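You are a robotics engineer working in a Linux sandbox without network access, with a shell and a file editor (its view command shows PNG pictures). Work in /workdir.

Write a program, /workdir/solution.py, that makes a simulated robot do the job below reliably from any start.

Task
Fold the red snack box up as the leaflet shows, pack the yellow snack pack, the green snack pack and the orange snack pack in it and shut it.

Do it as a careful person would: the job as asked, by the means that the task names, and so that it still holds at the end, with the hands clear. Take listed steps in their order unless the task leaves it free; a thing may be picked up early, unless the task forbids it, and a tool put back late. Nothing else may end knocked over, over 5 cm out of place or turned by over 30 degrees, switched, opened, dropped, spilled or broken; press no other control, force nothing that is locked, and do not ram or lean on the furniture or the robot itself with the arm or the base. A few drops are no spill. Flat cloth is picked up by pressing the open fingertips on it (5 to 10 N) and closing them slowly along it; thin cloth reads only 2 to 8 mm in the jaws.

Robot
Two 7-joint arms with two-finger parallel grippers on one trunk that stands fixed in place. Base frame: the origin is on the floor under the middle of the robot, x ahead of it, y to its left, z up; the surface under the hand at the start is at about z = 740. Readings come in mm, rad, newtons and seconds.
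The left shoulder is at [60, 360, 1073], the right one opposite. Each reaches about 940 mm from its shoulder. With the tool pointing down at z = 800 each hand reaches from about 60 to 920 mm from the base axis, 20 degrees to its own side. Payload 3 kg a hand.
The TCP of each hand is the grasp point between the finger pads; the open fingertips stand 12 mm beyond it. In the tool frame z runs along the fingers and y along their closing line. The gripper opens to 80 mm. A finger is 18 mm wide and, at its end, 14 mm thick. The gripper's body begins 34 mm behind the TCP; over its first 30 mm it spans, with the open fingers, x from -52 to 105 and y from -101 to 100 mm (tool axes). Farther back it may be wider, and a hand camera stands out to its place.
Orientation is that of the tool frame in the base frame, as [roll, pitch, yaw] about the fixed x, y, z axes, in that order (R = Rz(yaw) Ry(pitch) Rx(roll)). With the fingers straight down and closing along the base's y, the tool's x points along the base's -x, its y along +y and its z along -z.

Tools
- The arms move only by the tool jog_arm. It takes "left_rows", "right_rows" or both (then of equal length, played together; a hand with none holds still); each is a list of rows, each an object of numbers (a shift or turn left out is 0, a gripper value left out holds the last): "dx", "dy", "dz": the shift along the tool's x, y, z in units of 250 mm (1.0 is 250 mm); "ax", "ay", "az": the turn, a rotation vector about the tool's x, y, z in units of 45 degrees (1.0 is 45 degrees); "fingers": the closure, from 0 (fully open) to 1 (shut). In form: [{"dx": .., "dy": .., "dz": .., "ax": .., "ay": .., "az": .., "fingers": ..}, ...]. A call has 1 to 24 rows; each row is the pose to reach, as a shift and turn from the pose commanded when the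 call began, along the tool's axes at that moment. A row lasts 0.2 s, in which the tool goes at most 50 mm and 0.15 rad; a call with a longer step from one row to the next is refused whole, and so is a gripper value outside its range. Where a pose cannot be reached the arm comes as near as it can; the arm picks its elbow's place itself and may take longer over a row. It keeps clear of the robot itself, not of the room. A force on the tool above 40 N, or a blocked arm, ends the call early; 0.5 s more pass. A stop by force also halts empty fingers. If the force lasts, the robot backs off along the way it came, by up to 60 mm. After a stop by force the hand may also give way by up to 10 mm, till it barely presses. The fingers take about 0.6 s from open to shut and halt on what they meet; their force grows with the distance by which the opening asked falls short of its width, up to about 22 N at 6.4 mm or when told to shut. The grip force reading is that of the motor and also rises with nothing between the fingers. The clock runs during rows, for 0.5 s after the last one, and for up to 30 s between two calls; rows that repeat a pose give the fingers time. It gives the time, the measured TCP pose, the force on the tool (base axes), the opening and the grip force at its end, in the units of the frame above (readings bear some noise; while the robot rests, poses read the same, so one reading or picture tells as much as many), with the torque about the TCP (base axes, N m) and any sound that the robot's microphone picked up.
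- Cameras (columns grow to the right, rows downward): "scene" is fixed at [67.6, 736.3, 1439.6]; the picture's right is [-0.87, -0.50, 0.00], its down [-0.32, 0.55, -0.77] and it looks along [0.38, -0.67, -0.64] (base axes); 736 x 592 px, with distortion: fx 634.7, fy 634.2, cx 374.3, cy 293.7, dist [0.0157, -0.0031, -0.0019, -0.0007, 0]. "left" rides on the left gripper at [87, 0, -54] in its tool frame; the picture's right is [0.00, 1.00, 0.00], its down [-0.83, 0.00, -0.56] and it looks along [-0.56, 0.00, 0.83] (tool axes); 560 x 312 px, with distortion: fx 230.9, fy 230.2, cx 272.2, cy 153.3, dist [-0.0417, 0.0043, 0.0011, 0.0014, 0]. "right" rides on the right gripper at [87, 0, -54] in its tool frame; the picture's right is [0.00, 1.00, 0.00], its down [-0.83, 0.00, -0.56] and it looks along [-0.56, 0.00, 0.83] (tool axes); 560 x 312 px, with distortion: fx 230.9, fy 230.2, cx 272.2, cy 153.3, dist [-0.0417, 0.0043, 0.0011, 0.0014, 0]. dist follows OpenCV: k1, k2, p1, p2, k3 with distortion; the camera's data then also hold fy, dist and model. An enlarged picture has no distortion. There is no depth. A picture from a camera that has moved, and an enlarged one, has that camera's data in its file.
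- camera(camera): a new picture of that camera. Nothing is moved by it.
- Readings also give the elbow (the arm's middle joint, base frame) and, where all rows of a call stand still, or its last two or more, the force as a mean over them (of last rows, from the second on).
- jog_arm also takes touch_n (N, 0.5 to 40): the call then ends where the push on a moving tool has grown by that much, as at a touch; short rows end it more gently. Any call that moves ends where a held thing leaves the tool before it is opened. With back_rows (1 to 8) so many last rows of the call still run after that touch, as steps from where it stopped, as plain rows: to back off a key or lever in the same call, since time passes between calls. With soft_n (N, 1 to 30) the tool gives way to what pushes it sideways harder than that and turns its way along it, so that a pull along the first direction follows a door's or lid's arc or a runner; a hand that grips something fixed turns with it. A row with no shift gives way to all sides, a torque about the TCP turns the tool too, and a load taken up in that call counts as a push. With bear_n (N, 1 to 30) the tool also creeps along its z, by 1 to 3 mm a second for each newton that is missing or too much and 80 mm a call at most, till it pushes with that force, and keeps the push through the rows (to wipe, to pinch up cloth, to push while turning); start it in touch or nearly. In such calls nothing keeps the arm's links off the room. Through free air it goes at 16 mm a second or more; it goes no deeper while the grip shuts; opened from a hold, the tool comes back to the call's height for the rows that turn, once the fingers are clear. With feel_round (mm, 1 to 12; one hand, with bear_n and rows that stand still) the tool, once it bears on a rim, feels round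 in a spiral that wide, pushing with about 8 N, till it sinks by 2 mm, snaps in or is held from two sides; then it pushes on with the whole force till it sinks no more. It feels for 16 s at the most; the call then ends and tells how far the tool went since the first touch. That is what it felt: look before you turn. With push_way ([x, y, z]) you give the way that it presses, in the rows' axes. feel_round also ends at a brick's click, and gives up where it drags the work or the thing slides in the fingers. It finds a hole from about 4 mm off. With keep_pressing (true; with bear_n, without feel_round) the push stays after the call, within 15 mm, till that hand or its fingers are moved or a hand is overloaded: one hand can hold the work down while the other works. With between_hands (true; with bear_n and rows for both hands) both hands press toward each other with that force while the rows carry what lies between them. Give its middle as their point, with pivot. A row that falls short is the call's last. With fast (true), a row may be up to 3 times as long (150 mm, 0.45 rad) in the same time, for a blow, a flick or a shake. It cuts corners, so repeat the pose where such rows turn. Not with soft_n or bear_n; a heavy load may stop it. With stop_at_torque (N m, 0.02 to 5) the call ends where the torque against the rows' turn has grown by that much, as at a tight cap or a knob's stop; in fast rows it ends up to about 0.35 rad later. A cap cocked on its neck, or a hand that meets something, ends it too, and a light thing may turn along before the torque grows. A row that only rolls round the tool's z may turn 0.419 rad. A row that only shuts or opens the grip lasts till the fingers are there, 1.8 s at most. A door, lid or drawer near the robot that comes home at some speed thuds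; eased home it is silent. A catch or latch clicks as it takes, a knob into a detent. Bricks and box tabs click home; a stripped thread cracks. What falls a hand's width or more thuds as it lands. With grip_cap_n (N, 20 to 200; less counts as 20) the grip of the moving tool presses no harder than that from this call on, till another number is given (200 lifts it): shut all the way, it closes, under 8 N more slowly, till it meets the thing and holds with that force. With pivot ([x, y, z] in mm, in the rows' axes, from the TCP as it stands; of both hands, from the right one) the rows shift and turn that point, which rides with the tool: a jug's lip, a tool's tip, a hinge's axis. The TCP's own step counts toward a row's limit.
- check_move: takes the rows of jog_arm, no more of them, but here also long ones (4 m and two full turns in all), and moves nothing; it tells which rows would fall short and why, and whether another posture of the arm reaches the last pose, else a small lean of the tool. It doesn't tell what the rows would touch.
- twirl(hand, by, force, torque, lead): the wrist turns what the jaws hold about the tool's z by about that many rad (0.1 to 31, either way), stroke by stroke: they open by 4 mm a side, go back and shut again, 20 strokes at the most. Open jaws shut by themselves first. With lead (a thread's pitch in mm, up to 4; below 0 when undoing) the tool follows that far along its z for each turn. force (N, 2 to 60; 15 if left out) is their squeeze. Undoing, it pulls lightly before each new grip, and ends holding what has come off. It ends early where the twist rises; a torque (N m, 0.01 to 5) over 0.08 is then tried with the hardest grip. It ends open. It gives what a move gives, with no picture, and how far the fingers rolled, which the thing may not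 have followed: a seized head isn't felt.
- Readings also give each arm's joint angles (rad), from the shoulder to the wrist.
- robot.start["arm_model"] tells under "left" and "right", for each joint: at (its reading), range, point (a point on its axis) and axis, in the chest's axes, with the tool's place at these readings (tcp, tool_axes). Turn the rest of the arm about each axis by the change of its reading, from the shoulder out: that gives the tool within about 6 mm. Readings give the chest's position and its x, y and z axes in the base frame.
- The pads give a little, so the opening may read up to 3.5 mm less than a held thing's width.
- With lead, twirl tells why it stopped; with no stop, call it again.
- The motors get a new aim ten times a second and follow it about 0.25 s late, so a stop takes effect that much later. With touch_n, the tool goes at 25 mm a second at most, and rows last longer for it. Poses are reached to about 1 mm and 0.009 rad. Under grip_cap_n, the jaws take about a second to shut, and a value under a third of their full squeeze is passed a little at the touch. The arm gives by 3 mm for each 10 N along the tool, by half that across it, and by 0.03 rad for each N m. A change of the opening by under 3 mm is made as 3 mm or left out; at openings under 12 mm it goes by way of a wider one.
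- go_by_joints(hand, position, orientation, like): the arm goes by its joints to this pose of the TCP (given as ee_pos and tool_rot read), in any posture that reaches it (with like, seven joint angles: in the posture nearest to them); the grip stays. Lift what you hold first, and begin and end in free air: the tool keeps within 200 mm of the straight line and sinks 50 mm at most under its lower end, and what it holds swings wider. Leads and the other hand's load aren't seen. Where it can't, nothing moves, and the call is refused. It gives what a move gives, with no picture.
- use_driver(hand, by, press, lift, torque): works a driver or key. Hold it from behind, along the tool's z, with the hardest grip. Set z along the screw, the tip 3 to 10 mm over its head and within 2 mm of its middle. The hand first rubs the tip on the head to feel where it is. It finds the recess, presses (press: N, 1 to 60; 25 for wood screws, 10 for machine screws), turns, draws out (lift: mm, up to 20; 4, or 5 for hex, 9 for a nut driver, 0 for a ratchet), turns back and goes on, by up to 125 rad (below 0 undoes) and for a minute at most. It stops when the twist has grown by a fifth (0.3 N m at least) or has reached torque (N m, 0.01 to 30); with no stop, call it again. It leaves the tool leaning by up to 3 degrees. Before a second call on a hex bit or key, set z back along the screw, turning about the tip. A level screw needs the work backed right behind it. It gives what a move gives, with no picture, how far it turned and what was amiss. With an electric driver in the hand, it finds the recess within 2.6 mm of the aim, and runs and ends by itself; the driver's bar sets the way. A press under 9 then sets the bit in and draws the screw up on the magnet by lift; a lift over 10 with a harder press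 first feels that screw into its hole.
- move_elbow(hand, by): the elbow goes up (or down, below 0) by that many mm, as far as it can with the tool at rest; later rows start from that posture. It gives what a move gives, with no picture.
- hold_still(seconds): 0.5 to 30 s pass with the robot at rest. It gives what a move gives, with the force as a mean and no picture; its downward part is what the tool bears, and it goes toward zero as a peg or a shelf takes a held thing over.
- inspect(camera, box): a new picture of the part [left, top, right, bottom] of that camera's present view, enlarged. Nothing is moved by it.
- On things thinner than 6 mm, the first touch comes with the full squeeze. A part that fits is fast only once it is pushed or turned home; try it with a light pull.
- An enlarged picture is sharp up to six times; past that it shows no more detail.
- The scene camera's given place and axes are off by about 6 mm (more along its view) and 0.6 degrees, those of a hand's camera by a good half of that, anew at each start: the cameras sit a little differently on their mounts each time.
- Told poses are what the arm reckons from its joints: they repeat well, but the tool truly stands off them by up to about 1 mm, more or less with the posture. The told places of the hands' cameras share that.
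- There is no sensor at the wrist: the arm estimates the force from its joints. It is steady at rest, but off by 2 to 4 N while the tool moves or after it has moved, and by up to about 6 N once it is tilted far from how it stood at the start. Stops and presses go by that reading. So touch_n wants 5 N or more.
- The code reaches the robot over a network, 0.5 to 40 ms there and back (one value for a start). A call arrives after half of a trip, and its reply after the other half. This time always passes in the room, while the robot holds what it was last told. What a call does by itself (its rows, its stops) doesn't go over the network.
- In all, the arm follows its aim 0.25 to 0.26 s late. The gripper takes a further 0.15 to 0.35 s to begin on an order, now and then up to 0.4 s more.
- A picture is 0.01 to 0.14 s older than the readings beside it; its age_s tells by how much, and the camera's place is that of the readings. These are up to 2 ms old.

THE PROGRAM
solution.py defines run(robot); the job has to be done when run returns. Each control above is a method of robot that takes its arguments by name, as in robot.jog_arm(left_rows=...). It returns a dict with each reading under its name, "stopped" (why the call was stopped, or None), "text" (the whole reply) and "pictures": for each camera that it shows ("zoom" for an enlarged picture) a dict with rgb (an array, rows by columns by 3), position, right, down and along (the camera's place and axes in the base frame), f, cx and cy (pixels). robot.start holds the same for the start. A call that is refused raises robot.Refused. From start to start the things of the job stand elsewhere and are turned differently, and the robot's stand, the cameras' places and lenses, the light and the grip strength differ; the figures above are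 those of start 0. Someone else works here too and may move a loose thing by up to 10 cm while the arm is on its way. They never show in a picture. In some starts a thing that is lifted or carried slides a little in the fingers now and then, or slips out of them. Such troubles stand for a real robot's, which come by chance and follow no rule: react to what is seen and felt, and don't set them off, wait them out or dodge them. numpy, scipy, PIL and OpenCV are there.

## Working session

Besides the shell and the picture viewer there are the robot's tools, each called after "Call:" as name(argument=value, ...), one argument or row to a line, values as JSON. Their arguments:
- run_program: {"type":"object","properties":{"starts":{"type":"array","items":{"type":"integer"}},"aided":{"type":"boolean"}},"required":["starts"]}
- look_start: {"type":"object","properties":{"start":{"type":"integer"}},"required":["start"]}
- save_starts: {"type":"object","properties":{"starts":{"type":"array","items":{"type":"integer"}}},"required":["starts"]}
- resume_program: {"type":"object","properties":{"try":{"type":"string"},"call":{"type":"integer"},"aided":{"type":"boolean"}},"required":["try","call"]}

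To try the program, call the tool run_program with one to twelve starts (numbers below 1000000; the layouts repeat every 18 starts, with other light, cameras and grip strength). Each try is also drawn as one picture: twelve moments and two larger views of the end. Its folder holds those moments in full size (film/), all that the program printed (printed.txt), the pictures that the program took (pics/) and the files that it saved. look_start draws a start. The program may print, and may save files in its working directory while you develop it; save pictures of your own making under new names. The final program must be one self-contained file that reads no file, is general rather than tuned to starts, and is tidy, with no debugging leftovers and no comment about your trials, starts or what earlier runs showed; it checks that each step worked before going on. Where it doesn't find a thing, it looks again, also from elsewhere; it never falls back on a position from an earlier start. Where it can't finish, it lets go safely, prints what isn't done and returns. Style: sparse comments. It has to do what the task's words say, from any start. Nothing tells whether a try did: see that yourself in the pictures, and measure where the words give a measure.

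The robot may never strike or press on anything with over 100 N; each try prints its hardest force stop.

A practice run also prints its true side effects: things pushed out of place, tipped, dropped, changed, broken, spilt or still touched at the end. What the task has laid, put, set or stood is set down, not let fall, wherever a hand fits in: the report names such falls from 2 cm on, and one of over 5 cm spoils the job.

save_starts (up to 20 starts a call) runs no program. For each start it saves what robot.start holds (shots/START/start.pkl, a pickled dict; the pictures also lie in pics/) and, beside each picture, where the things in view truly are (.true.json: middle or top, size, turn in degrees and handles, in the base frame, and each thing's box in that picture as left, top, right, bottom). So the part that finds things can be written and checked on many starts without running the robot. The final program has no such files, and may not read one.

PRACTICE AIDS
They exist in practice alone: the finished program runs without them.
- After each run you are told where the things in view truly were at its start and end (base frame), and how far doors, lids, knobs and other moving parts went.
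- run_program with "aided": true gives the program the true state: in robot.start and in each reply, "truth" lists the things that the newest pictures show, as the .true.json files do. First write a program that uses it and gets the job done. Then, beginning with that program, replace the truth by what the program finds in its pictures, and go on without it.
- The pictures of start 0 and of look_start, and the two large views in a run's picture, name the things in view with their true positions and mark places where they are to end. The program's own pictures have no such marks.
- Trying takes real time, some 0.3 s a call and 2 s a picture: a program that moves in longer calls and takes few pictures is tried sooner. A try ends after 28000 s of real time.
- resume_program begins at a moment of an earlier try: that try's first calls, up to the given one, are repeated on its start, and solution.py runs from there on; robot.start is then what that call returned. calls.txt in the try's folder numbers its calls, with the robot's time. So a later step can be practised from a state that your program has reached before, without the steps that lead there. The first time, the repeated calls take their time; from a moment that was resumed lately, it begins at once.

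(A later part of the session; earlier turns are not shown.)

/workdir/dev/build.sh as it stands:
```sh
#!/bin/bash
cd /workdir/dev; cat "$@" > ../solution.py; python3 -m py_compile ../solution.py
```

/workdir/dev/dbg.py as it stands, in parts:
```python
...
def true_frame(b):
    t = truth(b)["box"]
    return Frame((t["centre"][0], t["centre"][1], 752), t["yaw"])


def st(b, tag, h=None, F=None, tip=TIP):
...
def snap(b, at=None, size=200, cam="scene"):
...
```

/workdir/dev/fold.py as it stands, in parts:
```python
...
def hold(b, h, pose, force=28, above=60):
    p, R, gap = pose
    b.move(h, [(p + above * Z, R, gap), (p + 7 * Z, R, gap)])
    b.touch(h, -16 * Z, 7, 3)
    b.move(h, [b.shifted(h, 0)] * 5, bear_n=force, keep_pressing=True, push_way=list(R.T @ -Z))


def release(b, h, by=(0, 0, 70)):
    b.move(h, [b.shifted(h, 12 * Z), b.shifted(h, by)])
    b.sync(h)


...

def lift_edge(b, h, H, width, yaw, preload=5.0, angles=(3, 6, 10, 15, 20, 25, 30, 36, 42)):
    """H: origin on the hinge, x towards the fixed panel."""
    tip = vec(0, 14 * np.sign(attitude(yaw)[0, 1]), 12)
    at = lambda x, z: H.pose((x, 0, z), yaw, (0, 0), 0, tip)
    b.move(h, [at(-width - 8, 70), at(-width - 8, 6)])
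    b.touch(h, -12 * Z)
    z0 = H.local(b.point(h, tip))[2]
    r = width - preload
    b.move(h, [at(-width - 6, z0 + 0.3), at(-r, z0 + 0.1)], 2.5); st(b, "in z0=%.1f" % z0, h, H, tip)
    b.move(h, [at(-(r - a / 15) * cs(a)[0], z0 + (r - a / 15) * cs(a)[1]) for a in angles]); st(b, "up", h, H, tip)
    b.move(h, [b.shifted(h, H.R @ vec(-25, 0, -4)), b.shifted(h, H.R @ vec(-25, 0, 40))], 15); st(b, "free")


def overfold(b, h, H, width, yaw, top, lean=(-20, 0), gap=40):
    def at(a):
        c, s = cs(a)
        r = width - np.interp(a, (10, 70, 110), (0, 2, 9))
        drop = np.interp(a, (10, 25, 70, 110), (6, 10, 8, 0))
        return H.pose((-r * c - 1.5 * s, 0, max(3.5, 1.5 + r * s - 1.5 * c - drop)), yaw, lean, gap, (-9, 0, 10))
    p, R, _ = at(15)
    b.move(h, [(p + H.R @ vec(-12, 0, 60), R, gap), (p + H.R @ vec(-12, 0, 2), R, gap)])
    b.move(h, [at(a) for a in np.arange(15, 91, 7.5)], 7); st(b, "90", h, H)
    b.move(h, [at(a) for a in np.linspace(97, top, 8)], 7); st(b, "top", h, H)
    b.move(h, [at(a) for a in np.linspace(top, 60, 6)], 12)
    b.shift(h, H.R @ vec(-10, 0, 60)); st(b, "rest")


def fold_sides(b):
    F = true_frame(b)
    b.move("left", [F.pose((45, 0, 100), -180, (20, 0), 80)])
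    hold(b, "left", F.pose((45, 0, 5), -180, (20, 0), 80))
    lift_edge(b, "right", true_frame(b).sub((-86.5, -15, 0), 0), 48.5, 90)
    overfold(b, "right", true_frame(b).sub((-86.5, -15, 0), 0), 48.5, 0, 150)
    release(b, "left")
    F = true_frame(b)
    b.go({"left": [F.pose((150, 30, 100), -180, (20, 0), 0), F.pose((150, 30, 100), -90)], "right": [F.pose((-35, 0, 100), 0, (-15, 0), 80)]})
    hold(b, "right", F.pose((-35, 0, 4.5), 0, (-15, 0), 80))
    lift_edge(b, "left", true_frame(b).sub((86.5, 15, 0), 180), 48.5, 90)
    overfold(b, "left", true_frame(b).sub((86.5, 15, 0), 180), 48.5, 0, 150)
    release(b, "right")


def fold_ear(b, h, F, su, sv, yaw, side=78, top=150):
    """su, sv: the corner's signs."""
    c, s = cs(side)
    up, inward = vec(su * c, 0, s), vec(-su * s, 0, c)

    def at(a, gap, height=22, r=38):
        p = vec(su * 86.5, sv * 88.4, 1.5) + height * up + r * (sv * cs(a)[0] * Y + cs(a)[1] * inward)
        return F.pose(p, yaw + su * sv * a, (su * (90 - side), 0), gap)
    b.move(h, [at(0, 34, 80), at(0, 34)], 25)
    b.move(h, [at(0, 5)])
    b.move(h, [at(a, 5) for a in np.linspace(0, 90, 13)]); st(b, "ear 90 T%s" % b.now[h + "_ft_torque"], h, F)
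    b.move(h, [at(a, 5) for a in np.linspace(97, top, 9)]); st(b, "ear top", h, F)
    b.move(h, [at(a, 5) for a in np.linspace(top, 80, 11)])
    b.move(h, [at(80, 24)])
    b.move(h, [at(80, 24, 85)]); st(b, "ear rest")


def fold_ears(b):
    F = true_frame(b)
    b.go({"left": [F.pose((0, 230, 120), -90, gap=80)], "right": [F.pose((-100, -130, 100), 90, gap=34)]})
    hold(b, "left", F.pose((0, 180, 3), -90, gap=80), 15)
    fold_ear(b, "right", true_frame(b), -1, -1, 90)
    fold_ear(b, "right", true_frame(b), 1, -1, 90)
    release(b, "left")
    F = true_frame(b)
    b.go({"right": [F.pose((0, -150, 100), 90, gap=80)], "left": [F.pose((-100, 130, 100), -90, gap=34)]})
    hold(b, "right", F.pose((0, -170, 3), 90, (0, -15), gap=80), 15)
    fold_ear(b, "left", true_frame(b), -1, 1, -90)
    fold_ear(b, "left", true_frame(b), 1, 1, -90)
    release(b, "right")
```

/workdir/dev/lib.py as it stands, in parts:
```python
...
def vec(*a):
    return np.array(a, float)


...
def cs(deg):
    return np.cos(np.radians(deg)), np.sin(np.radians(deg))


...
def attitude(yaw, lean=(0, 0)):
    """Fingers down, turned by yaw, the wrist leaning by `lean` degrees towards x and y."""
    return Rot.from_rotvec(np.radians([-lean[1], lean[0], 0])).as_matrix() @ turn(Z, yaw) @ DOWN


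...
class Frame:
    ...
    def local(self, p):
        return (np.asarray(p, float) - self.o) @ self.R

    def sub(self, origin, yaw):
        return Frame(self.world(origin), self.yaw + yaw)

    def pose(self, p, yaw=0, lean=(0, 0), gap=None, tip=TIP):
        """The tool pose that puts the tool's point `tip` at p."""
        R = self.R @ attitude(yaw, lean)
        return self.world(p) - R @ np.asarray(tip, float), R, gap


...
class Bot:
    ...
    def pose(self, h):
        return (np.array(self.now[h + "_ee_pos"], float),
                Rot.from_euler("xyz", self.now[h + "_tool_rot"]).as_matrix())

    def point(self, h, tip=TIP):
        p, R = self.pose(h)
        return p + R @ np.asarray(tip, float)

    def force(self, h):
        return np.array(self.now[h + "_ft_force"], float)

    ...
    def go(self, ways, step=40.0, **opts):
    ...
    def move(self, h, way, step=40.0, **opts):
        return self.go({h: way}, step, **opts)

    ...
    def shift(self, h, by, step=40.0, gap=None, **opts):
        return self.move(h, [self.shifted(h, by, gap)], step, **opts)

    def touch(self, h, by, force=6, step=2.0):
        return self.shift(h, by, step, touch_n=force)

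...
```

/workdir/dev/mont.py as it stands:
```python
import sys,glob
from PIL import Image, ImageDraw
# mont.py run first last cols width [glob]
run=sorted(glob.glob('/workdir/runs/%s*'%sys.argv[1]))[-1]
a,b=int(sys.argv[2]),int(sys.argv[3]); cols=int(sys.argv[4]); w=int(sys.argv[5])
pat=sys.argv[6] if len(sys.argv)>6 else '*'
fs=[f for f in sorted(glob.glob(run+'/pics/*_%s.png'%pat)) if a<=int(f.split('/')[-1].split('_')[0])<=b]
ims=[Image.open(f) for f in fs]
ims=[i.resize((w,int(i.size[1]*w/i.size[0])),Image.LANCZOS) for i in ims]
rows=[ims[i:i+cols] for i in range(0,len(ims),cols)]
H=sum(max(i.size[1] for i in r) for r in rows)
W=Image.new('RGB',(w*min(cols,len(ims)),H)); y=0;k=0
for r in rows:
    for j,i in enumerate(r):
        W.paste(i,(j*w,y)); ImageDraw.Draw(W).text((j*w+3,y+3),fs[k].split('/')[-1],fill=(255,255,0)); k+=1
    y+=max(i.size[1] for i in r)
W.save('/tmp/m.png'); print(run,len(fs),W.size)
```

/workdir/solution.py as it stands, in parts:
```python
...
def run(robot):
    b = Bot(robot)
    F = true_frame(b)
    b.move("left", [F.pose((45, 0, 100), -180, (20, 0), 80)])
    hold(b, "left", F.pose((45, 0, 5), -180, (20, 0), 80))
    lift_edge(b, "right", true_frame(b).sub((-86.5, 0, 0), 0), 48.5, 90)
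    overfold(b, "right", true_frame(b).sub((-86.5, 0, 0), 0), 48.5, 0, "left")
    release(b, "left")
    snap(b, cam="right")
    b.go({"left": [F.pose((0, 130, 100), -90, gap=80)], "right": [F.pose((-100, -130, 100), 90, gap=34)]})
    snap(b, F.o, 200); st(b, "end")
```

```bash
cd /workdir/dev
python3 - <<'EOF'
s=open('fold.py').read()
a=s.index('def overfold'); c=s.index('def fold_sides')
s=s[:a]+'''def overfold(b, h, H, width, yaw, top, lean=(-20, 0), gap=40):
    def at(a):
        c, s = cs(a)
        r = width - np.interp(a, (10, 70, 110), (0, 2, 7))
        drop = np.interp(a, (10, 25, 70, 110), (6, 10, 8, 0))
        return H.pose((-r * c - 1.5 * s, 0, max(3.5, 1.5 + r * s - 1.5 * c - drop)), yaw, lean, gap, (-9, 0, 10))
    p, R, _ = at(15)
    b.move(h, [(p + H.R @ vec(-12, 0, 60), R, gap), (p + H.R @ vec(-12, 0, 2), R, gap)])
    b.move(h, [at(a) for a in np.arange(15, 91, 7.5)], 7); st(b, "90", h, H)
    b.move(h, [at(a) for a in np.linspace(97, top, 12)], 7); st(b, "top", h, H)
    b.move(h, [at(a) for a in np.linspace(top, 70, 7)], 12)
    b.shift(h, H.R @ vec(-10, 0, 60)); st(b, "rest")


'''+s[c:]
s=s.replace('-86.5, -15, 0','-86.5, 0, 0').replace('86.5, 15, 0','86.5, 0, 0').replace('48.5, 0, 150)','48.5, 0, 168)')
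a=s.index('def fold_ear('); c=s.index('def fold_ears')
s=s[:a]+'''def fold_ear(b, h, F, su, sv, yaw, side=87, start=-30, top=145):
    """su, sv: the corner's signs."""
    c, s = cs(side)
    up, inward = vec(su * c, 0, s), vec(-su * s, 0, c)

    def at(a, gap, height=24, r=38):
        p = vec(su * 86.5, sv * 88.4, 1.5) + height * up + r * (sv * cs(a)[0] * Y + cs(a)[1] * inward)
        return F.pose(p, yaw + su * sv * a, (su * (90 - side), 0), gap)
    b.move(h, [at(start, 40, 80), at(start, 40)], 25)
    b.move(h, [at(start, 7)])
    b.move(h, [at(a, 7) for a in np.linspace(start, 90, 17)]); st(b, "ear 90", h, F)
    b.move(h, [at(a, 7) for a in np.linspace(97, top, 8)]); st(b, "ear top", h, F)
    b.move(h, [at(a, 7) for a in np.linspace(top, 80, 10)])
    b.move(h, [at(80, 24)])
    b.move(h, [at(80, 24, 85)]); st(b, "ear rest")


'''+s[c:]
open('fold.py','w').write(s)
EOF
cat > e5.py <<'EOF'

def run(robot):
    b = Bot(robot)
    G = true_frame(b)
    fold_sides(b)
    fold_ears(b)
    b.go({"right": [G.pose((0, -300, 150), 0)], "left": [G.pose((-100, 400, 250), 0)]})
    snap(b, G.o, 200); st(b, "end")
EOF
./build.sh lib.py dbg.py fold.py e5.py
```

```text
(no output)
```

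Call:
resume_program(
  try="016_start4",
  call=6,
  aided=true,
)

```text
start 4: the program ran to its end; ended at 152 s after 72 calls; force stops 2, the hardest at 40 N; side effects: none; picture: runs/021_start4/film.png
truly, at the start (base frame, mm): red snack box middle [495.0, 63.0, 753.0], turned 0.0 degrees; yellow snack pack middle [547.0, -252.0, 762.0], turned 86.0 degrees; red snack box inside top [495.0, 65.0, 755.0], turned 0.0 degrees; green snack pack middle [651.0, -264.0, 762.0], turned 78.0 degrees; orange snack pack middle [365.0, -304.0, 762.0], turned 155.0 degrees; red snack box left side middle [384.0, 63.0, 753.0], turned to 0.0 degrees (shut 90.0, open 0.0); order box board middle [495.0, 70.0, 746.0], turned -90.0 degrees; red snack box left back ear middle [384.0, 179.0, 753.0], turned to 0.0 degrees (shut 90.0, open 0.0); red snack box left front ear middle [384.0, -54.0, 753.0], turned to -0.0 degrees (shut 90.0, open 0.0); red snack box inner wall middle [495.0, -108.0, 753.0], turned to 0.0 degrees (shut 90.0, open 0.0); red snack box back wall middle [495.0, 180.0, 753.0], turned to -0.0 degrees (shut 90.0, open 0.0); red snack box front wall middle [495.0, -53.0, 753.0], turned to -0.0 degrees (shut 90.0, open 0.0); red snack box wall top middle [495.0, -81.0, 753.0], turned to -0.0 degrees (shut 90.0, open 0.0); red snack box right side middle [606.0, 64.0, 753.0], turned to 0.0 degrees (shut 90.0, open 0.0); red snack box left lid wing middle [394.0, 294.0, 753.0], turned to 0.0 degrees (shut 90.0, open 0.0); red snack box right back ear middle [606.0, 179.0, 753.0], turned to 0.0 degrees (shut 90.0, open 0.0)
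truly, at the end (base frame, mm): red snack box middle [388.0, 86.0, 754.0], turned -2.0 degrees; yellow snack pack middle [547.0, -252.0, 762.0], turned 86.0 degrees; red snack box inside top [388.0, 88.0, 755.0], turned -2.0 degrees; green snack pack middle [651.0, -264.0, 762.0], turned 78.0 degrees; orange snack pack middle [365.0, -304.0, 762.0], turned 155.0 degrees; red snack box inner wall middle [381.0, -85.0, 753.0], turned to 0.0 degrees (shut 90.0, open 0.0); red snack box wall top middle [382.0, -58.0, 753.0], turned to -0.0 degrees (shut 90.0, open 0.0); red snack box right front ear middle [492.0, -36.0, 763.0], turned to -1.6 degrees (shut 90.0, open 0.0); red snack box front wall middle [383.0, -30.0, 754.0], turned to -0.0 degrees (shut 90.0, open 0.0); red snack box lid flap middle [401.0, 420.0, 754.0], turned to 0.0 degrees (shut 90.0, open 0.0); red snack box left front ear middle [272.0, -27.0, 754.0], turned to -0.0 degrees (shut 90.0, open 0.0); red snack box lid middle [397.0, 313.0, 753.0], turned to 0.0 degrees (shut 90.0, open 0.0); red snack box left lid wing middle [296.0, 320.0, 754.0], turned to 0.9 degrees (shut 90.0, open 0.0); order box board middle [495.0, 70.0, 746.0], turned -90.0 degrees; red snack box right lid wing middle [498.0, 312.0, 754.0], turned to 0.2 degrees (shut 90.0, open 0.0); red snack box right side middle [497.0, 82.0, 764.0], turned to 24.9 degrees (shut 90.0, open 0.0)
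truly, parts that move: red snack box left side turns from 90 (shut) to 0 (open) degrees: 0 at the start, 0 to 1.3 on the way, 1 at the end; red snack box left back ear turns from 90 (shut) to 0 (open) degrees: 0 at the start, 0 to 0 on the way, 0 at the end; red snack box left front ear turns from 90 (shut) to 0 (open) degrees: -0 at the start, -0 to -0 on the way, -0 at the end; red snack box inner wall turns from 90 (shut) to 0 (open) degrees: 0 at the start, 0 to 0 on the way, 0 at the end; red snack box back wall turns from 90 (shut) to 0 (open) degrees: -0 at the start, -0 to 0.1 on the way, -0 at the end; red snack box front wall turns from 90 (shut) to 0 (open) degrees: -0 at the start, -0 to 0.2 on the way, -0 at the end; red snack box wall top turns from 90 (shut) to 0 (open) degrees: -0 at the start, -0 to -0 on the way, -0 at the end; red snack box right side turns from 90 (shut) to 0 (open) degrees: 0 at the start, 0 to 56.6 on the way, 24.9 at the end
in z0=-5.7 t=25 [-46.8   0.7  -5.2] F[-5.9  0.5  1.6] box 459,81,753 y-2 t0 
   ! t=26.3 stopped in row 6 (left hand): the force on the tool passed its limit at 40 N (the readings are from after the stop); the commanded pose is now the measured one
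up t=26 [-43.9  -0.5   3. ] F[ 0.   1.  -1.5] box 463,80,753 y-1 t0 
free t=28 box 463,80,753 y-1 t0 
90 t=34 [-9.9  0.8 36.1] F[-2.3 -0.3 -0.9] box 466,80,753 y-1 t0 
top t=37 [32.1  0.2  6.5] F[-0.9  0.   1.5] box 466,80,753 y-1 t0 
rest t=40 box 466,80,753 y-1 t0 
in z0=0.6 t=54 [-47.8  -0.6   1.7] F[10.1 -1.4 -2.4] box 466,81,753 y-1 t0 fS=3
up t=56 [-34.4  -0.7  30.9] F[10.9 -0.3 -0.7] box 466,81,753 y-1 t0 fS=41
free t=58 box 466,81,753 y-1 t0 fS=16
   ! t=62.0 stopped in row 15 (left hand): the force on the tool passed its limit at 40 N (the readings are from after the stop); the commanded pose is now the measured one
90 t=65 [-10.   -0.4  35.5] F[ 3.1 -0.3 -1.2] box 443,83,755 y-1 t1 fS=57
top t=68 [32.2 -0.1  6.4] F[ 1.  -0.3  0.4] box 388,86,753 y-2 t0 fS=30
rest t=71 box 388,86,753 y-2 t0 fS=29
ear 90 t=87 [-49.8 -87.9  27.5] F[-0.9 -0.8 -0.3] box 388,86,754 y-2 t0 
ear top t=89 [-66.3 -56.9  27.4] F[-2.  -1.1 -0.9] box 388,86,754 y-2 t0 
ear rest t=94 box 388,86,754 y-2 t0 
ear 90 t=101 [ 49.2 -88.2  27.7] F[-0.6 -0.5  0.3] box 388,86,754 y-2 t0 fS=25 fFE=-2
ear top t=103 [ 66.1 -57.5  26.7] F[-1.1 -0.6  1.5] box 388,86,754 y-2 t0 fS=25 fFE=-2
ear rest t=108 box 388,86,754 y-2 t0 fS=25 fFE=-2
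ear 90 t=124 [-49.8  88.5  27.5] F[ 0.7 -0.2 -0.7] box 388,86,754 y-2 t0 fFE=-2
ear top t=127 [-66.8  56.8  26.4] F[-1.9 -0.3  0.3] box 388,86,754 y-2 t0 fS=25 fFE=-2
ear rest t=133 box 388,86,754 y-2 t0 fFE=-2
ear 90 t=140 [50.1 88.3 27.8] F[-1.1 -0.5 -2. ] box 388,86,753 y-2 t0 fS=25 fFE=-2
ear top t=143 [65.3 56.8 26.9] F[-1.5 -2.1 -2.3] box 388,86,753 y-2 t0 fS=25 fFE=-2
ear rest t=147 box 388,86,753 y-2 t0 fS=25 fFE=-2
end t=152 box 388,86,754 y-2 t0 fS=25 fFE=-2
```

```bash
cd /workdir; ls runs/021_start4/film; sed -n 7,36p runs/021_start4/calls.txt | tr '\n' ';'
```

```text
00_9s.png
01_21s.png
02_31s.png
03_51s.png
04_62s.png
05_75s.png
06_87s.png
07_101s.png
08_114s.png
09_135s.png
10_152s.png
11_152s.png
7 14.3 s jog_arm;8 15.0 s jog_arm;9 16.1 s jog_arm;10 17.5 s jog_arm;11 19.0 s jog_arm;12 21.3 s jog_arm;13 23.1 s jog_arm;14 24.8 s jog_arm;15 26.3 s jog_arm;16 27.9 s jog_arm;17 31.4 s jog_arm;18 34.3 s jog_arm;19 37.2 s jog_arm;20 39.6 s jog_arm;21 40.5 s jog_arm;22 41.6 s jog_arm;23 45.3 s jog_arm;24 46.5 s jog_arm;25 47.8 s jog_arm;26 49.4 s jog_arm;27 50.8 s jog_arm;28 52.5 s jog_arm;29 54.2 s jog_arm;30 56.5 s jog_arm;31 58.2 s jog_arm;32 62.0 s jog_arm;33 64.9 s jog_arm;34 67.8 s jog_arm;35 70.1 s jog_arm;36 71.1 s jog_arm;
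```

View /workdir/runs/021_start4/film.png

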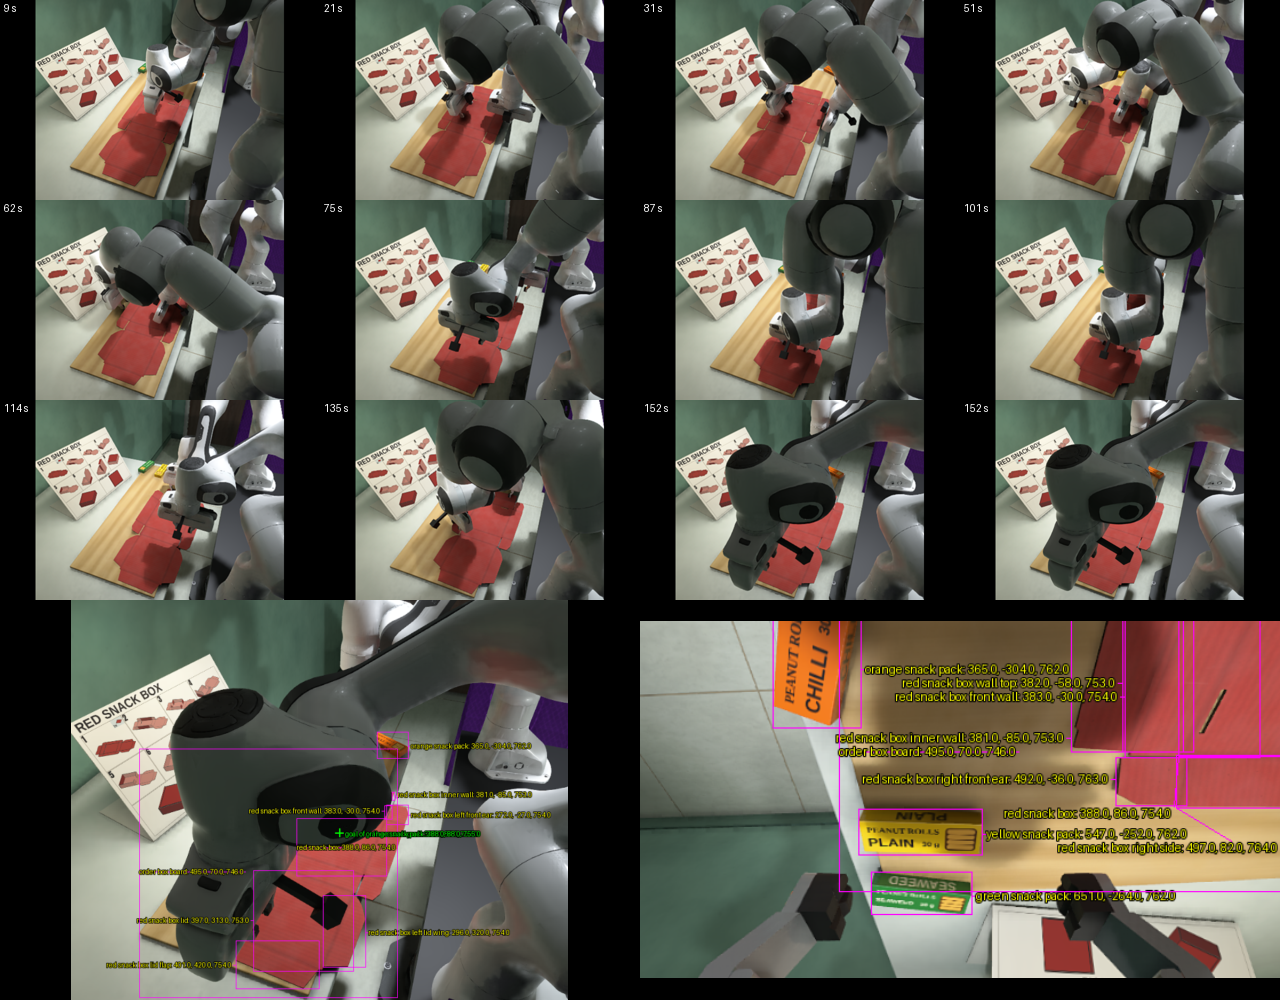

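View /workdir/runs/021_start4/film/04_62s.png

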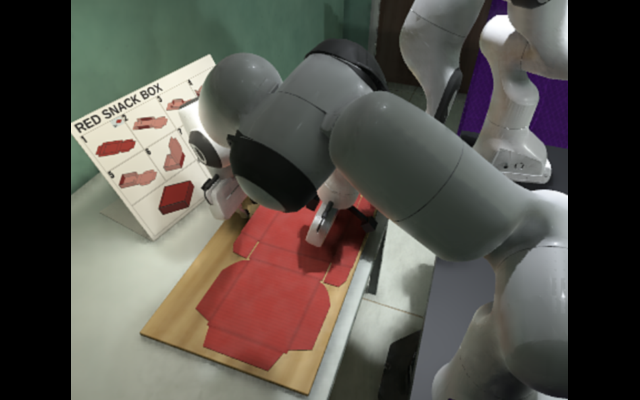

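```bash
cd /workdir/dev
python3 - <<'EOF'
s=open('fold.py').read()
a=s.index('def lift_edge'); c=s.index('def fold_ear(')
s=s[:a]+'''def fold_panel(b, h, H, width, yaw, top, other):
    """H: origin on the hinge, x towards the fixed panel."""
    tip = vec(0, 14 * np.sign(attitude(yaw)[0, 1]), 12)
    at = lambda x, z, lean=0: H.pose((x, 0, z), yaw, (-lean, 0), 0, tip)
    b.move(h, [at(-width - 8, 70), at(-width - 8, 6)])
    b.touch(h, -10 * Z)
    z0 = H.local(b.point(h, tip))[2]

    def arc(a):
        c, s = cs(a)
        r = width - np.interp(a, (0, 30, 75), (5, 5.5, 7.5))
        back = np.interp(a, (45, 90), (0, 1.5))
        return at(-r * c - back * s, np.interp(a, (30, 75), (z0, 1.5)) + r * s - back * c, np.interp(a, (15, 50, 110, 160), (0, 20, 20, 8)))
    b.move(h, [at(-width - 6, z0 + 0.3), arc(0.2)], 2.5); st(b, "in z0=%.1f hold%s" % (z0, b.force(other)), h, H, tip)
    b.move(h, [arc(a) for a in (3, 6, 10, 15, 20, 25, 30, 36, 42)]); st(b, "up hold%s" % b.force(other), h, H, tip)
    b.move(h, [arc(a) for a in np.arange(48, 91, 7)]); st(b, "90 hold%s" % b.force(other), h, H, tip)
    b.move(h, [arc(a) for a in np.linspace(97, top, 12)]); st(b, "top hold%s" % b.force(other), h, H, tip)
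    b.move(h, [arc(a) for a in np.linspace(top, 70, 9)])
    b.shift(h, H.R @ vec(-5, 0, 60)); st(b, "rest")


def fold_sides(b):
    F = true_frame(b)
    b.move("left", [F.pose((50, 0, 100), -180, (20, 0), 80)])
    hold(b, "left", F.pose((50, 0, 5), -180, (20, 0), 80), 22)
    fold_panel(b, "right", true_frame(b).sub((-86.5, 0, 0), 0), 48.5, 90, 167, "left")
    release(b, "left")
    F = true_frame(b)
    b.go({"left": [F.pose((120, 30, 100), -180, (20, 0), 0), F.pose((140, 30, 100), -90)], "right": [F.pose((-45, 0, 100), 0, (-15, 0), 80)]})
    hold(b, "right", F.pose((-45, 0, 4.5), 0, (-15, 0), 80), 22)
    fold_panel(b, "left", true_frame(b).sub((86.5, 0, 0), 180), 48.5, 90, 167, "right")
    release(b, "right")


'''+s[c:]
open('fold.py','w').write(s)
EOF
cat > e5.py <<'EOF'

def run(robot):
    b = Bot(robot)
    G = true_frame(b)
    fold_sides(b)
EOF
./build.sh lib.py dbg.py fold.py e5.py
```

```text
(no output)
```

Call:
resume_program(
  try="016_start4",
  call=6,
  aided=true,
)

```text
start 4: the program ran to its end; ended at 62 s after 27 calls; force stops 0; side effects: none; picture: runs/022_start4/film.png
truly, at the start (base frame, mm): red snack box middle [495.0, 63.0, 753.0], turned 0.0 degrees; yellow snack pack middle [547.0, -252.0, 762.0], turned 86.0 degrees; red snack box inside top [495.0, 65.0, 755.0], turned 0.0 degrees; green snack pack middle [651.0, -264.0, 762.0], turned 78.0 degrees; orange snack pack middle [365.0, -304.0, 762.0], turned 155.0 degrees; red snack box left side middle [384.0, 63.0, 753.0], turned to 0.0 degrees (shut 90.0, open 0.0); order box board middle [495.0, 70.0, 746.0], turned -90.0 degrees; red snack box left back ear middle [384.0, 179.0, 753.0], turned to 0.0 degrees (shut 90.0, open 0.0);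 red snack box left front ear middle [384.0, -54.0, 753.0], turned to -0.0 degrees (shut 90.0, open 0.0); red snack box inner wall middle [495.0, -108.0, 753.0], turned to 0.0 degrees (shut 90.0, open 0.0); red snack box back wall middle [495.0, 180.0, 753.0], turned to -0.0 degrees (shut 90.0, open 0.0); red snack box front wall middle [495.0, -53.0, 753.0], turned to -0.0 degrees (shut 90.0, open 0.0); red snack box wall top middle [495.0, -81.0, 753.0], turned to -0.0 degrees (shut 90.0, open 0.0); red snack box right side middle [606.0, 64.0, 753.0], turned to 0.0 degrees (shut 90.0, open 0.0); red snack box left lid wing middle [394.0, 294.0, 753.0], turned to 0.0 degrees (shut 90.0, open 0.0); red snack box right back ear middle [606.0, 179.0, 753.0], turned to 0.0 degrees (shut 90.0, open 0.0)
truly, at the end (base frame, mm): red snack box middle [461.0, 82.0, 753.0], turned -2.0 degrees; yellow snack pack middle [547.0, -252.0, 762.0], turned 86.0 degrees; red snack box inside top [461.0, 84.0, 755.0], turned -2.0 degrees; green snack pack middle [651.0, -264.0, 762.0], turned 78.0 degrees; orange snack pack middle [365.0, -304.0, 762.0], turned 155.0 degrees; red snack box left side middle [368.0, 85.0, 777.0], turned to 75.2 degrees (shut 90.0, open 0.0); red snack box right side middle [554.0, 80.0, 777.0], turned to 73.5 degrees (shut 90.0, open 0.0); order box board middle [495.0, 70.0, 746.0], turned -90.0 degrees; red snack box left back ear middle [366.0, 200.0, 776.0], turned to -12.1 degrees (shut 90.0, open 0.0); red snack box left front ear middle [359.0, -31.0, 776.0], turned to -12.2 degrees (shut 90.0, open 0.0); red snack box right front ear middle [551.0, -38.0, 777.0], turned to -0.8 degrees (shut 90.0, open 0.0); red snack box right back ear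 middle [558.0, 195.0, 777.0], turned to -0.8 degrees (shut 90.0, open 0.0); red snack box front wall middle [457.0, -34.0, 754.0], turned to 0.1 degrees (shut 90.0, open 0.0); red snack box back wall middle [464.0, 199.0, 753.0], turned to 0.0 degrees (shut 90.0, open 0.0); red snack box wall top middle [456.0, -62.0, 754.0], turned to -0.0 degrees (shut 90.0, open 0.0); red snack box inner wall middle [456.0, -89.0, 754.0], turned to -0.0 degrees (shut 90.0, open 0.0)
truly, parts that move: red snack box left side turns from 90 (shut) to 0 (open) degrees: 0 at the start, 0 to 146.8 on the way, 75.2 at the end; red snack box left back ear turns from 90 (shut) to 0 (open) degrees: 0 at the start, -25.3 to 0 on the way, -12.1 at the end; red snack box left front ear turns from 90 (shut) to 0 (open) degrees: -0 at the start, -25.4 to -0 on the way, -12.2 at the end; red snack box inner wall turns from 90 (shut) to 0 (open) degrees: 0 at the start, 0 to 0 on the way, -0 at the end; red snack box back wall turns from 90 (shut) to 0 (open) degrees: -0 at the start, -0 to 0.5 on the way, 0 at the end; red snack box front wall turns from 90 (shut) to 0 (open) degrees: -0 at the start, -0 to 0.6 on the way, 0.1 at the end; red snack box wall top turns from 90 (shut) to 0 (open) degrees: -0 at the start, -0 to -0 on the way, -0 at the end; red snack box right side turns from 90 (shut) to 0 (open) degrees: 0 at the start, 0 to 139.2 on the way, 73.5 at the end
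in z0=-3.7 hold[-3.4  3.4 21.1] t=25 [-46.3   0.4  -3.3] F[-5.4  0.1  0. ] box 460,81,753 y-2 t0 
up hold[ 2.1  0.5 20.8] t=27 [-35.2   0.5  25.7] F[-9.   1.2 -3.9] box 463,81,756 y-2 t2 nS=27 fS=2
90 hold[ 2.2  0.1 22.3] t=29 [-3.8  0.8 43.6] F[-8.3  0.5 -0.1] box 463,81,753 y-2 t0 nS=78
top hold[ 2.4  0.4 22. ] t=32 [38.3  1.6 22.2] F[-9.6 -5.1 21.1] box 463,81,753 y-2 t0 nS=147 nFE=-25 nBE=-25
rest t=35 box 463,81,753 y-2 t0 nS=75 nFE=-12 nBE=-12
in z0=0.3 hold[-5.7 -6.4 21. ] t=50 [-48.1  -0.9   2.1] F[10.4 -0.1 -3.1] box 461,82,753 y-2 t0 nS=75 fS=3 nFE=-12 nBE=-12
up hold[-7.  -3.4 22.1] t=52 [-35.3  -1.7  30.6] F[ 8.4 -1.1  0.6] box 461,83,753 y-2 t0 nS=75 fS=40 nFE=-12 nBE=-12
90 hold[-6.2 -3.2 21.4] t=54 [-4.  -0.8 44.4] F[ 5.5 -0.6  2. ] box 461,83,753 y-2 t0 nS=75 fS=85 nFE=-12 nBE=-12
   ! t=57.5 left off by [ 8.7  0.1 15.7] F [17.2  0.  25.4]
top hold[-6.9 -3.2 20.9] t=58 [31.4 -0.1 28.8] F[17.2  0.  25.4] box 461,83,753 y-2 t0 nS=75 fS=139 nFE=-12 fFE=-8 nBE=-12 fBE=-8
rest t=61 box 461,83,753 y-2 t0 nS=75 fS=74 nFE=-12 nBE=-12
```

```bash
cd /workdir/dev; python3 - <<'EOF'
s=open('fold.py').read()
s=s.replace('''    b.move(h, [arc(a) for a in np.linspace(97, top, 12)]); st(b, "top hold%s" % b.force(other), h, H, tip)
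''','''    b.move(h, [arc(a) for a in np.linspace(97, 125, 5)]); st(b, "125", h, H, tip)
    for a in (135, 145, 152, 159, 166, 166, 172):
        b.move(h, [arc(a)]); st(b, "%d cmd%s T%s" % (a, H.local(b.cmd[h][0] + b.cmd[h][1] @ tip), b.now[h + "_ft_torque"]), h, H, tip)
    snap(b, cam=h); snap(b, cam=other)
''')
open('fold_t.py','w').write(s)
EOF
./build.sh lib.py dbg.py fold_t.py e5.py
```

```text
(no output)
```

Call:
resume_program(
  try="016_start4",
  call=6,
  aided=true,
)

```text
start 4: the program ran to its end; ended at 68 s after 45 calls; force stops 0; side effects: none; picture: runs/023_start4/film.png
truly, at the start (base frame, mm): red snack box middle [495.0, 63.0, 753.0], turned 0.0 degrees; yellow snack pack middle [547.0, -252.0, 762.0], turned 86.0 degrees; red snack box inside top [495.0, 65.0, 755.0], turned 0.0 degrees; green snack pack middle [651.0, -264.0, 762.0], turned 78.0 degrees; orange snack pack middle [365.0, -304.0, 762.0], turned 155.0 degrees; red snack box left side middle [384.0, 63.0, 753.0], turned to 0.0 degrees (shut 90.0, open 0.0); order box board middle [495.0, 70.0, 746.0], turned -90.0 degrees; red snack box left back ear middle [384.0, 179.0, 753.0], turned to 0.0 degrees (shut 90.0, open 0.0); red snack box left front ear middle [384.0, -54.0, 753.0], turned to -0.0 degrees (shut 90.0, open 0.0); red snack box inner wall middle [495.0, -108.0, 753.0], turned to 0.0 degrees (shut 90.0, open 0.0); red snack box back wall middle [495.0, 180.0, 753.0], turned to -0.0 degrees (shut 90.0, open 0.0); red snack box front wall middle [495.0, -53.0, 753.0], turned to -0.0 degrees (shut 90.0, open 0.0); red snack box wall top middle [495.0, -81.0, 753.0], turned to -0.0 degrees (shut 90.0, open 0.0); red snack box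 right side middle [606.0, 64.0, 753.0], turned to 0.0 degrees (shut 90.0, open 0.0); red snack box left lid wing middle [394.0, 294.0, 753.0], turned to 0.0 degrees (shut 90.0, open 0.0); red snack box right back ear middle [606.0, 179.0, 753.0], turned to 0.0 degrees (shut 90.0, open 0.0)
truly, at the end (base frame, mm): red snack box middle [461.0, 81.0, 753.0], turned -2.0 degrees; yellow snack pack middle [547.0, -252.0, 762.0], turned 86.0 degrees; red snack box inside top [461.0, 83.0, 755.0], turned -2.0 degrees; green snack pack middle [651.0, -264.0, 762.0], turned 78.0 degrees; orange snack pack middle [365.0, -304.0, 762.0], turned 155.0 degrees; red snack box left side middle [372.0, 84.0, 778.0], turned to 82.9 degrees (shut 90.0, open 0.0); red snack box right side middle [552.0, 79.0, 778.0], turned to 80.7 degrees (shut 90.0, open 0.0); order box board middle [495.0, 70.0, 746.0], turned -90.0 degrees; red snack box left back ear middle [365.0, 198.0, 777.0], turned to -21.8 degrees (shut 90.0, open 0.0); red snack box left front ear middle [358.0, -31.0, 776.0], turned to -21.8 degrees (shut 90.0, open 0.0); red snack box right front ear middle [549.0, -39.0, 778.0], turned to -0.5 degrees (shut 90.0, open 0.0); red snack box front wall middle [458.0, -35.0, 754.0], turned to 0.1 degrees (shut 90.0, open 0.0); red snack box right back ear middle [555.0, 194.0, 778.0], turned to -0.5 degrees (shut 90.0, open 0.0); red snack box back wall middle [465.0, 197.0, 753.0], turned to 0.0 degrees (shut 90.0, open 0.0); red snack box wall top middle [457.0, -63.0, 754.0], turned to -0.0 degrees (shut 90.0, open 0.0); red snack box inner wall middle [456.0, -90.0, 754.0], turned to -0.0 degrees (shut 90.0, open 0.0)
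truly, parts that move: red snack box left side turns from 90 (shut) to 0 (open) degrees: 0 at the start, 0 to 151.6 on the way, 82.9 at the end; red snack box left back ear turns from 90 (shut) to 0 (open) degrees: 0 at the start, -45.1 to 0 on the way, -21.8 at the end; red snack box left front ear turns from 90 (shut) to 0 (open) degrees: -0 at the start, -45.1 to -0 on the way, -21.8 at the end; red snack box inner wall turns from 90 (shut) to 0 (open) degrees: 0 at the start, 0 to 0 on the way, -0 at the end; red snack box back wall turns from 90 (shut) to 0 (open) degrees: -0 at the start, -0 to 0.2 on the way, 0 at the end; red snack box front wall turns from 90 (shut) to 0 (open) degrees: -0 at the start, -0 to 0.4 on the way, 0.1 at the end; red snack box wall top turns from 90 (shut) to 0 (open) degrees: -0 at the start, -0 to -0 on the way, -0 at the end; red snack box right side turns from 90 (shut) to 0 (open) degrees: 0 at the start, 0 to 141.4 on the way, 80.7 at the end
.4  1.9 27.9] F[-4.2  0.1  8.5] box 464,80,753 y-2 t0 nS=138 nFE=-6 nBE=-6
159 cmd[37.7 -0.  17.6] T[0.13, -0.39, 0.07] t=33 [36.9  1.8 24.8] F[-6.7 -4.7 13.6] box 464,80,753 y-2 t0 nS=143 nFE=-16 nBE=-16
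166 cmd[39.4 -0.  12.9] T[-0.06, -0.19, -0.04] t=34 [38.4  1.9 22.4] F[-5.1 -2.6 18.7] box 464,80,753 y-2 t0 nS=147 nFE=-27 nBE=-27
166 cmd[39.4 -0.  12.9] T[-0.01, -0.35, -0.04] t=35 [38.9  1.6 21.9] F[-4.2 -3.  17.1] box 464,80,753 y-2 t0 nS=148 nFE=-33 nBE=-33
172 cmd[40.4 -0.   8.7] T[0.01, -1.04, -0.09] t=36 [39.9  2.  19.9] F[-8.2 -3.8 22. ] box 464,80,753 y-2 t0 nS=152 nFE=-44 nBE=-44
rest t=39 box 464,80,753 y-2 t0 nS=83 nFE=-22 nBE=-22
in z0=0.5 hold[-3.2 -4.2 21.3] t=52 [-47.9  -0.4   1.4] F[10.4 -2.5 -0.1] box 462,81,753 y-2 t0 nS=83 fS=2 nFE=-22 nBE=-22
up hold[-4.3 -4.2 21.2] t=55 [-35.2  -0.5  31. ] F[ 8.1  0.1 -0.3] box 461,81,753 y-2 t0 nS=83 fS=40 nFE=-22 nBE=-22
90 hold[-3.7 -4.1 20.6] t=56 [-4.3 -0.2 44.6] F[6.8 0.2 2.5] box 461,81,753 y-2 t0 nS=83 fS=84 nFE=-22 nBE=-22
125 t=58 [20.6  0.4 37.8] F[1.7 0.4 1.7] box 461,81,753 y-2 t0 nS=83 fS=120 nFE=-22 nBE=-22
135 cmd[27.9  0.  31.6] T[-0.12, -0.04, -0.06] t=59 [26.3  0.4 33.6] F[3.  1.1 3.5] box 461,82,753 y-2 t0 nS=83 fS=130 nFE=-22 nBE=-22
145 cmd[32.7  0.  26.2] T[0.04, -0.08, -0.13] t=60 [29.6  0.5 29.9] F[ 3.7 -0.1  7.1] box 461,82,753 y-2 t0 nS=83 fS=136 nFE=-22 fFE=-3 nBE=-22 fBE=-3
152 cmd[35.5 -0.  22.1] T[-0.12, 0.81, -0.05] t=60 [30.1  0.5 29.5] F[11.   1.  12.3] box 461,82,753 y-2 t0 nS=83 fS=137 nFE=-22 fFE=-5 nBE=-22 fBE=-5
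   ! t=61.5 left off by [ 7.7 -0.6 11. ] F [13.1  2.7 17.4]
159 cmd[37.7 -0.  17.6] T[-0.26, 1.64, -0.1] t=62 [30.4  0.5 29.3] F[13.1  2.7 17.4] box 461,82,753 y-2 t0 nS=83 fS=138 nFE=-22 fFE=-7 nBE=-22 fBE=-7
   ! t=62.6 left off by [ 8.8 -0.7 14.5] F [14.   1.7 24.3]
166 cmd[39.4  0.  12.9] T[-0.09, 2.08, 0.04] t=63 [31.1  0.7 28.2] F[14.   1.7 24.3] box 461,82,753 y-2 t0 nS=83 fS=139 nFE=-22 fFE=-9 nBE=-22 fBE=-9
   ! t=63.4 left off by [ 8.6 -0.7 14.4] F [13.5  1.7 24.4]
166 cmd[39.4  0.  12.9] T[-0.1, 2.1, 0.05] t=63 [31.3  0.7 28.2] F[13.5  1.7 24.4] box 461,82,753 y-2 t0 nS=83 fS=140 nFE=-22 fFE=-11 nBE=-22 fBE=-10
   ! t=64.1 left off by [ 9.  -0.7 17.3] F [14.1  2.2 29.2]
172 cmd[40.4  0.   8.7] T[-0.03, 2.5, -0.01] t=64 [32.   0.7 27. ] F[14.1  2.2 29.2] box 461,82,753 y-2 t0 nS=83 fS=141 nFE=-22 fFE=-14 nBE=-22 fBE=-14
rest t=67 box 461,82,753 y-2 t0 nS=83 fS=81 nFE=-22 nBE=-22
   ! t=68.5 right off by [ -0.5  -1.3 -11.1] F [-0.8  0.6 -1.7]
```

```bash
cd /workdir; python3 dev/mont.py 023 0 999 2 560 '[lr]*t'; ls runs/023_start4/film
```

```text
/workdir/runs/023_start4 4 (1120, 624)
00_9s.png
01_14s.png
02_21s.png
03_27s.png
04_33s.png
05_38s.png
06_44s.png
07_49s.png
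08_55s.png
09_60s.png
10_66s.png
11_68s.png
```

View /tmp/m.png

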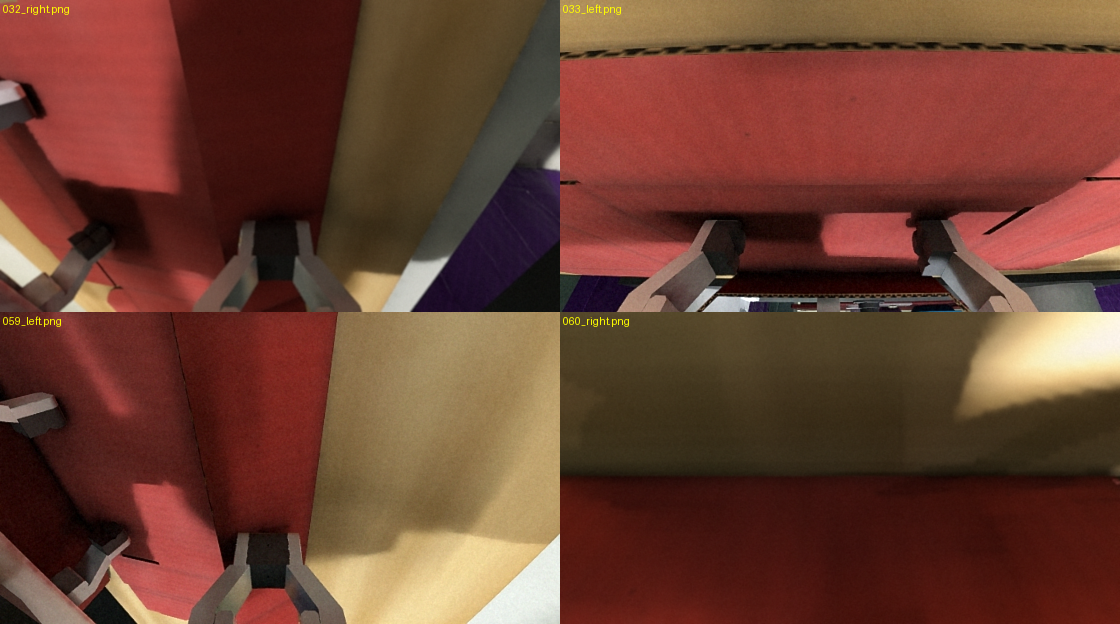

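View /workdir/runs/023_start4/film/09_60s.png

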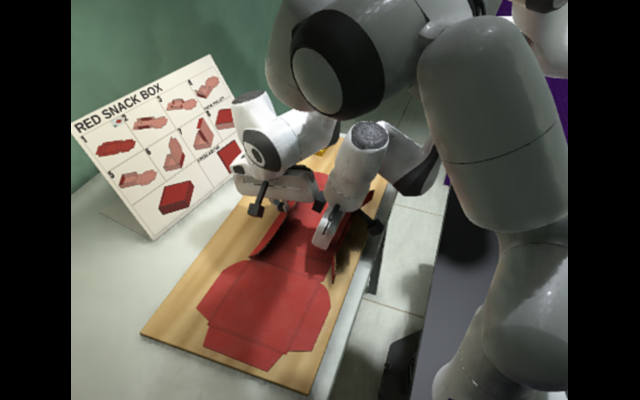

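```bash
cd /workdir/dev
python3 - <<'EOF'
s=open('fold.py').read()
s=s.replace('''    b.move(h, [arc(a) for a in np.linspace(97, top, 12)]); st(b, "top hold%s" % b.force(other), h, H, tip)
''','''    b.move(h, [arc(a) for a in np.linspace(97, 122, 4)])
    release(b, other, b.cmd[other][1] @ vec(0, 0, -110)); st(b, "released", h, H, tip)
    b.move(h, [arc(a) for a in np.linspace(128, top, 9)]); st(b, "top T%s" % b.now[h + "_ft_torque"], h, H, tip)
    b.now.update(b.robot.hold_still(seconds=4)); st(b, "held", h, H, tip)
''')
s=s.replace('''167, "left")
    release(b, "left")''','''168, "left")''').replace('''167, "right")
    release(b, "right")''','''168, "right")''')
open('fold.py','w').write(s)
EOF
cat > e5.py <<'EOF'

def run(robot):
    b = Bot(robot)
    G = true_frame(b)
    fold_sides(b)
    fold_ears(b)
    b.go({"right": [G.pose((0, -300, 150), 0)], "left": [G.pose((-100, 400, 250), 0)]})
    snap(b, G.o, 200); st(b, "end")
EOF
./build.sh lib.py dbg.py fold.py e5.py
```

```text
(no output)
```

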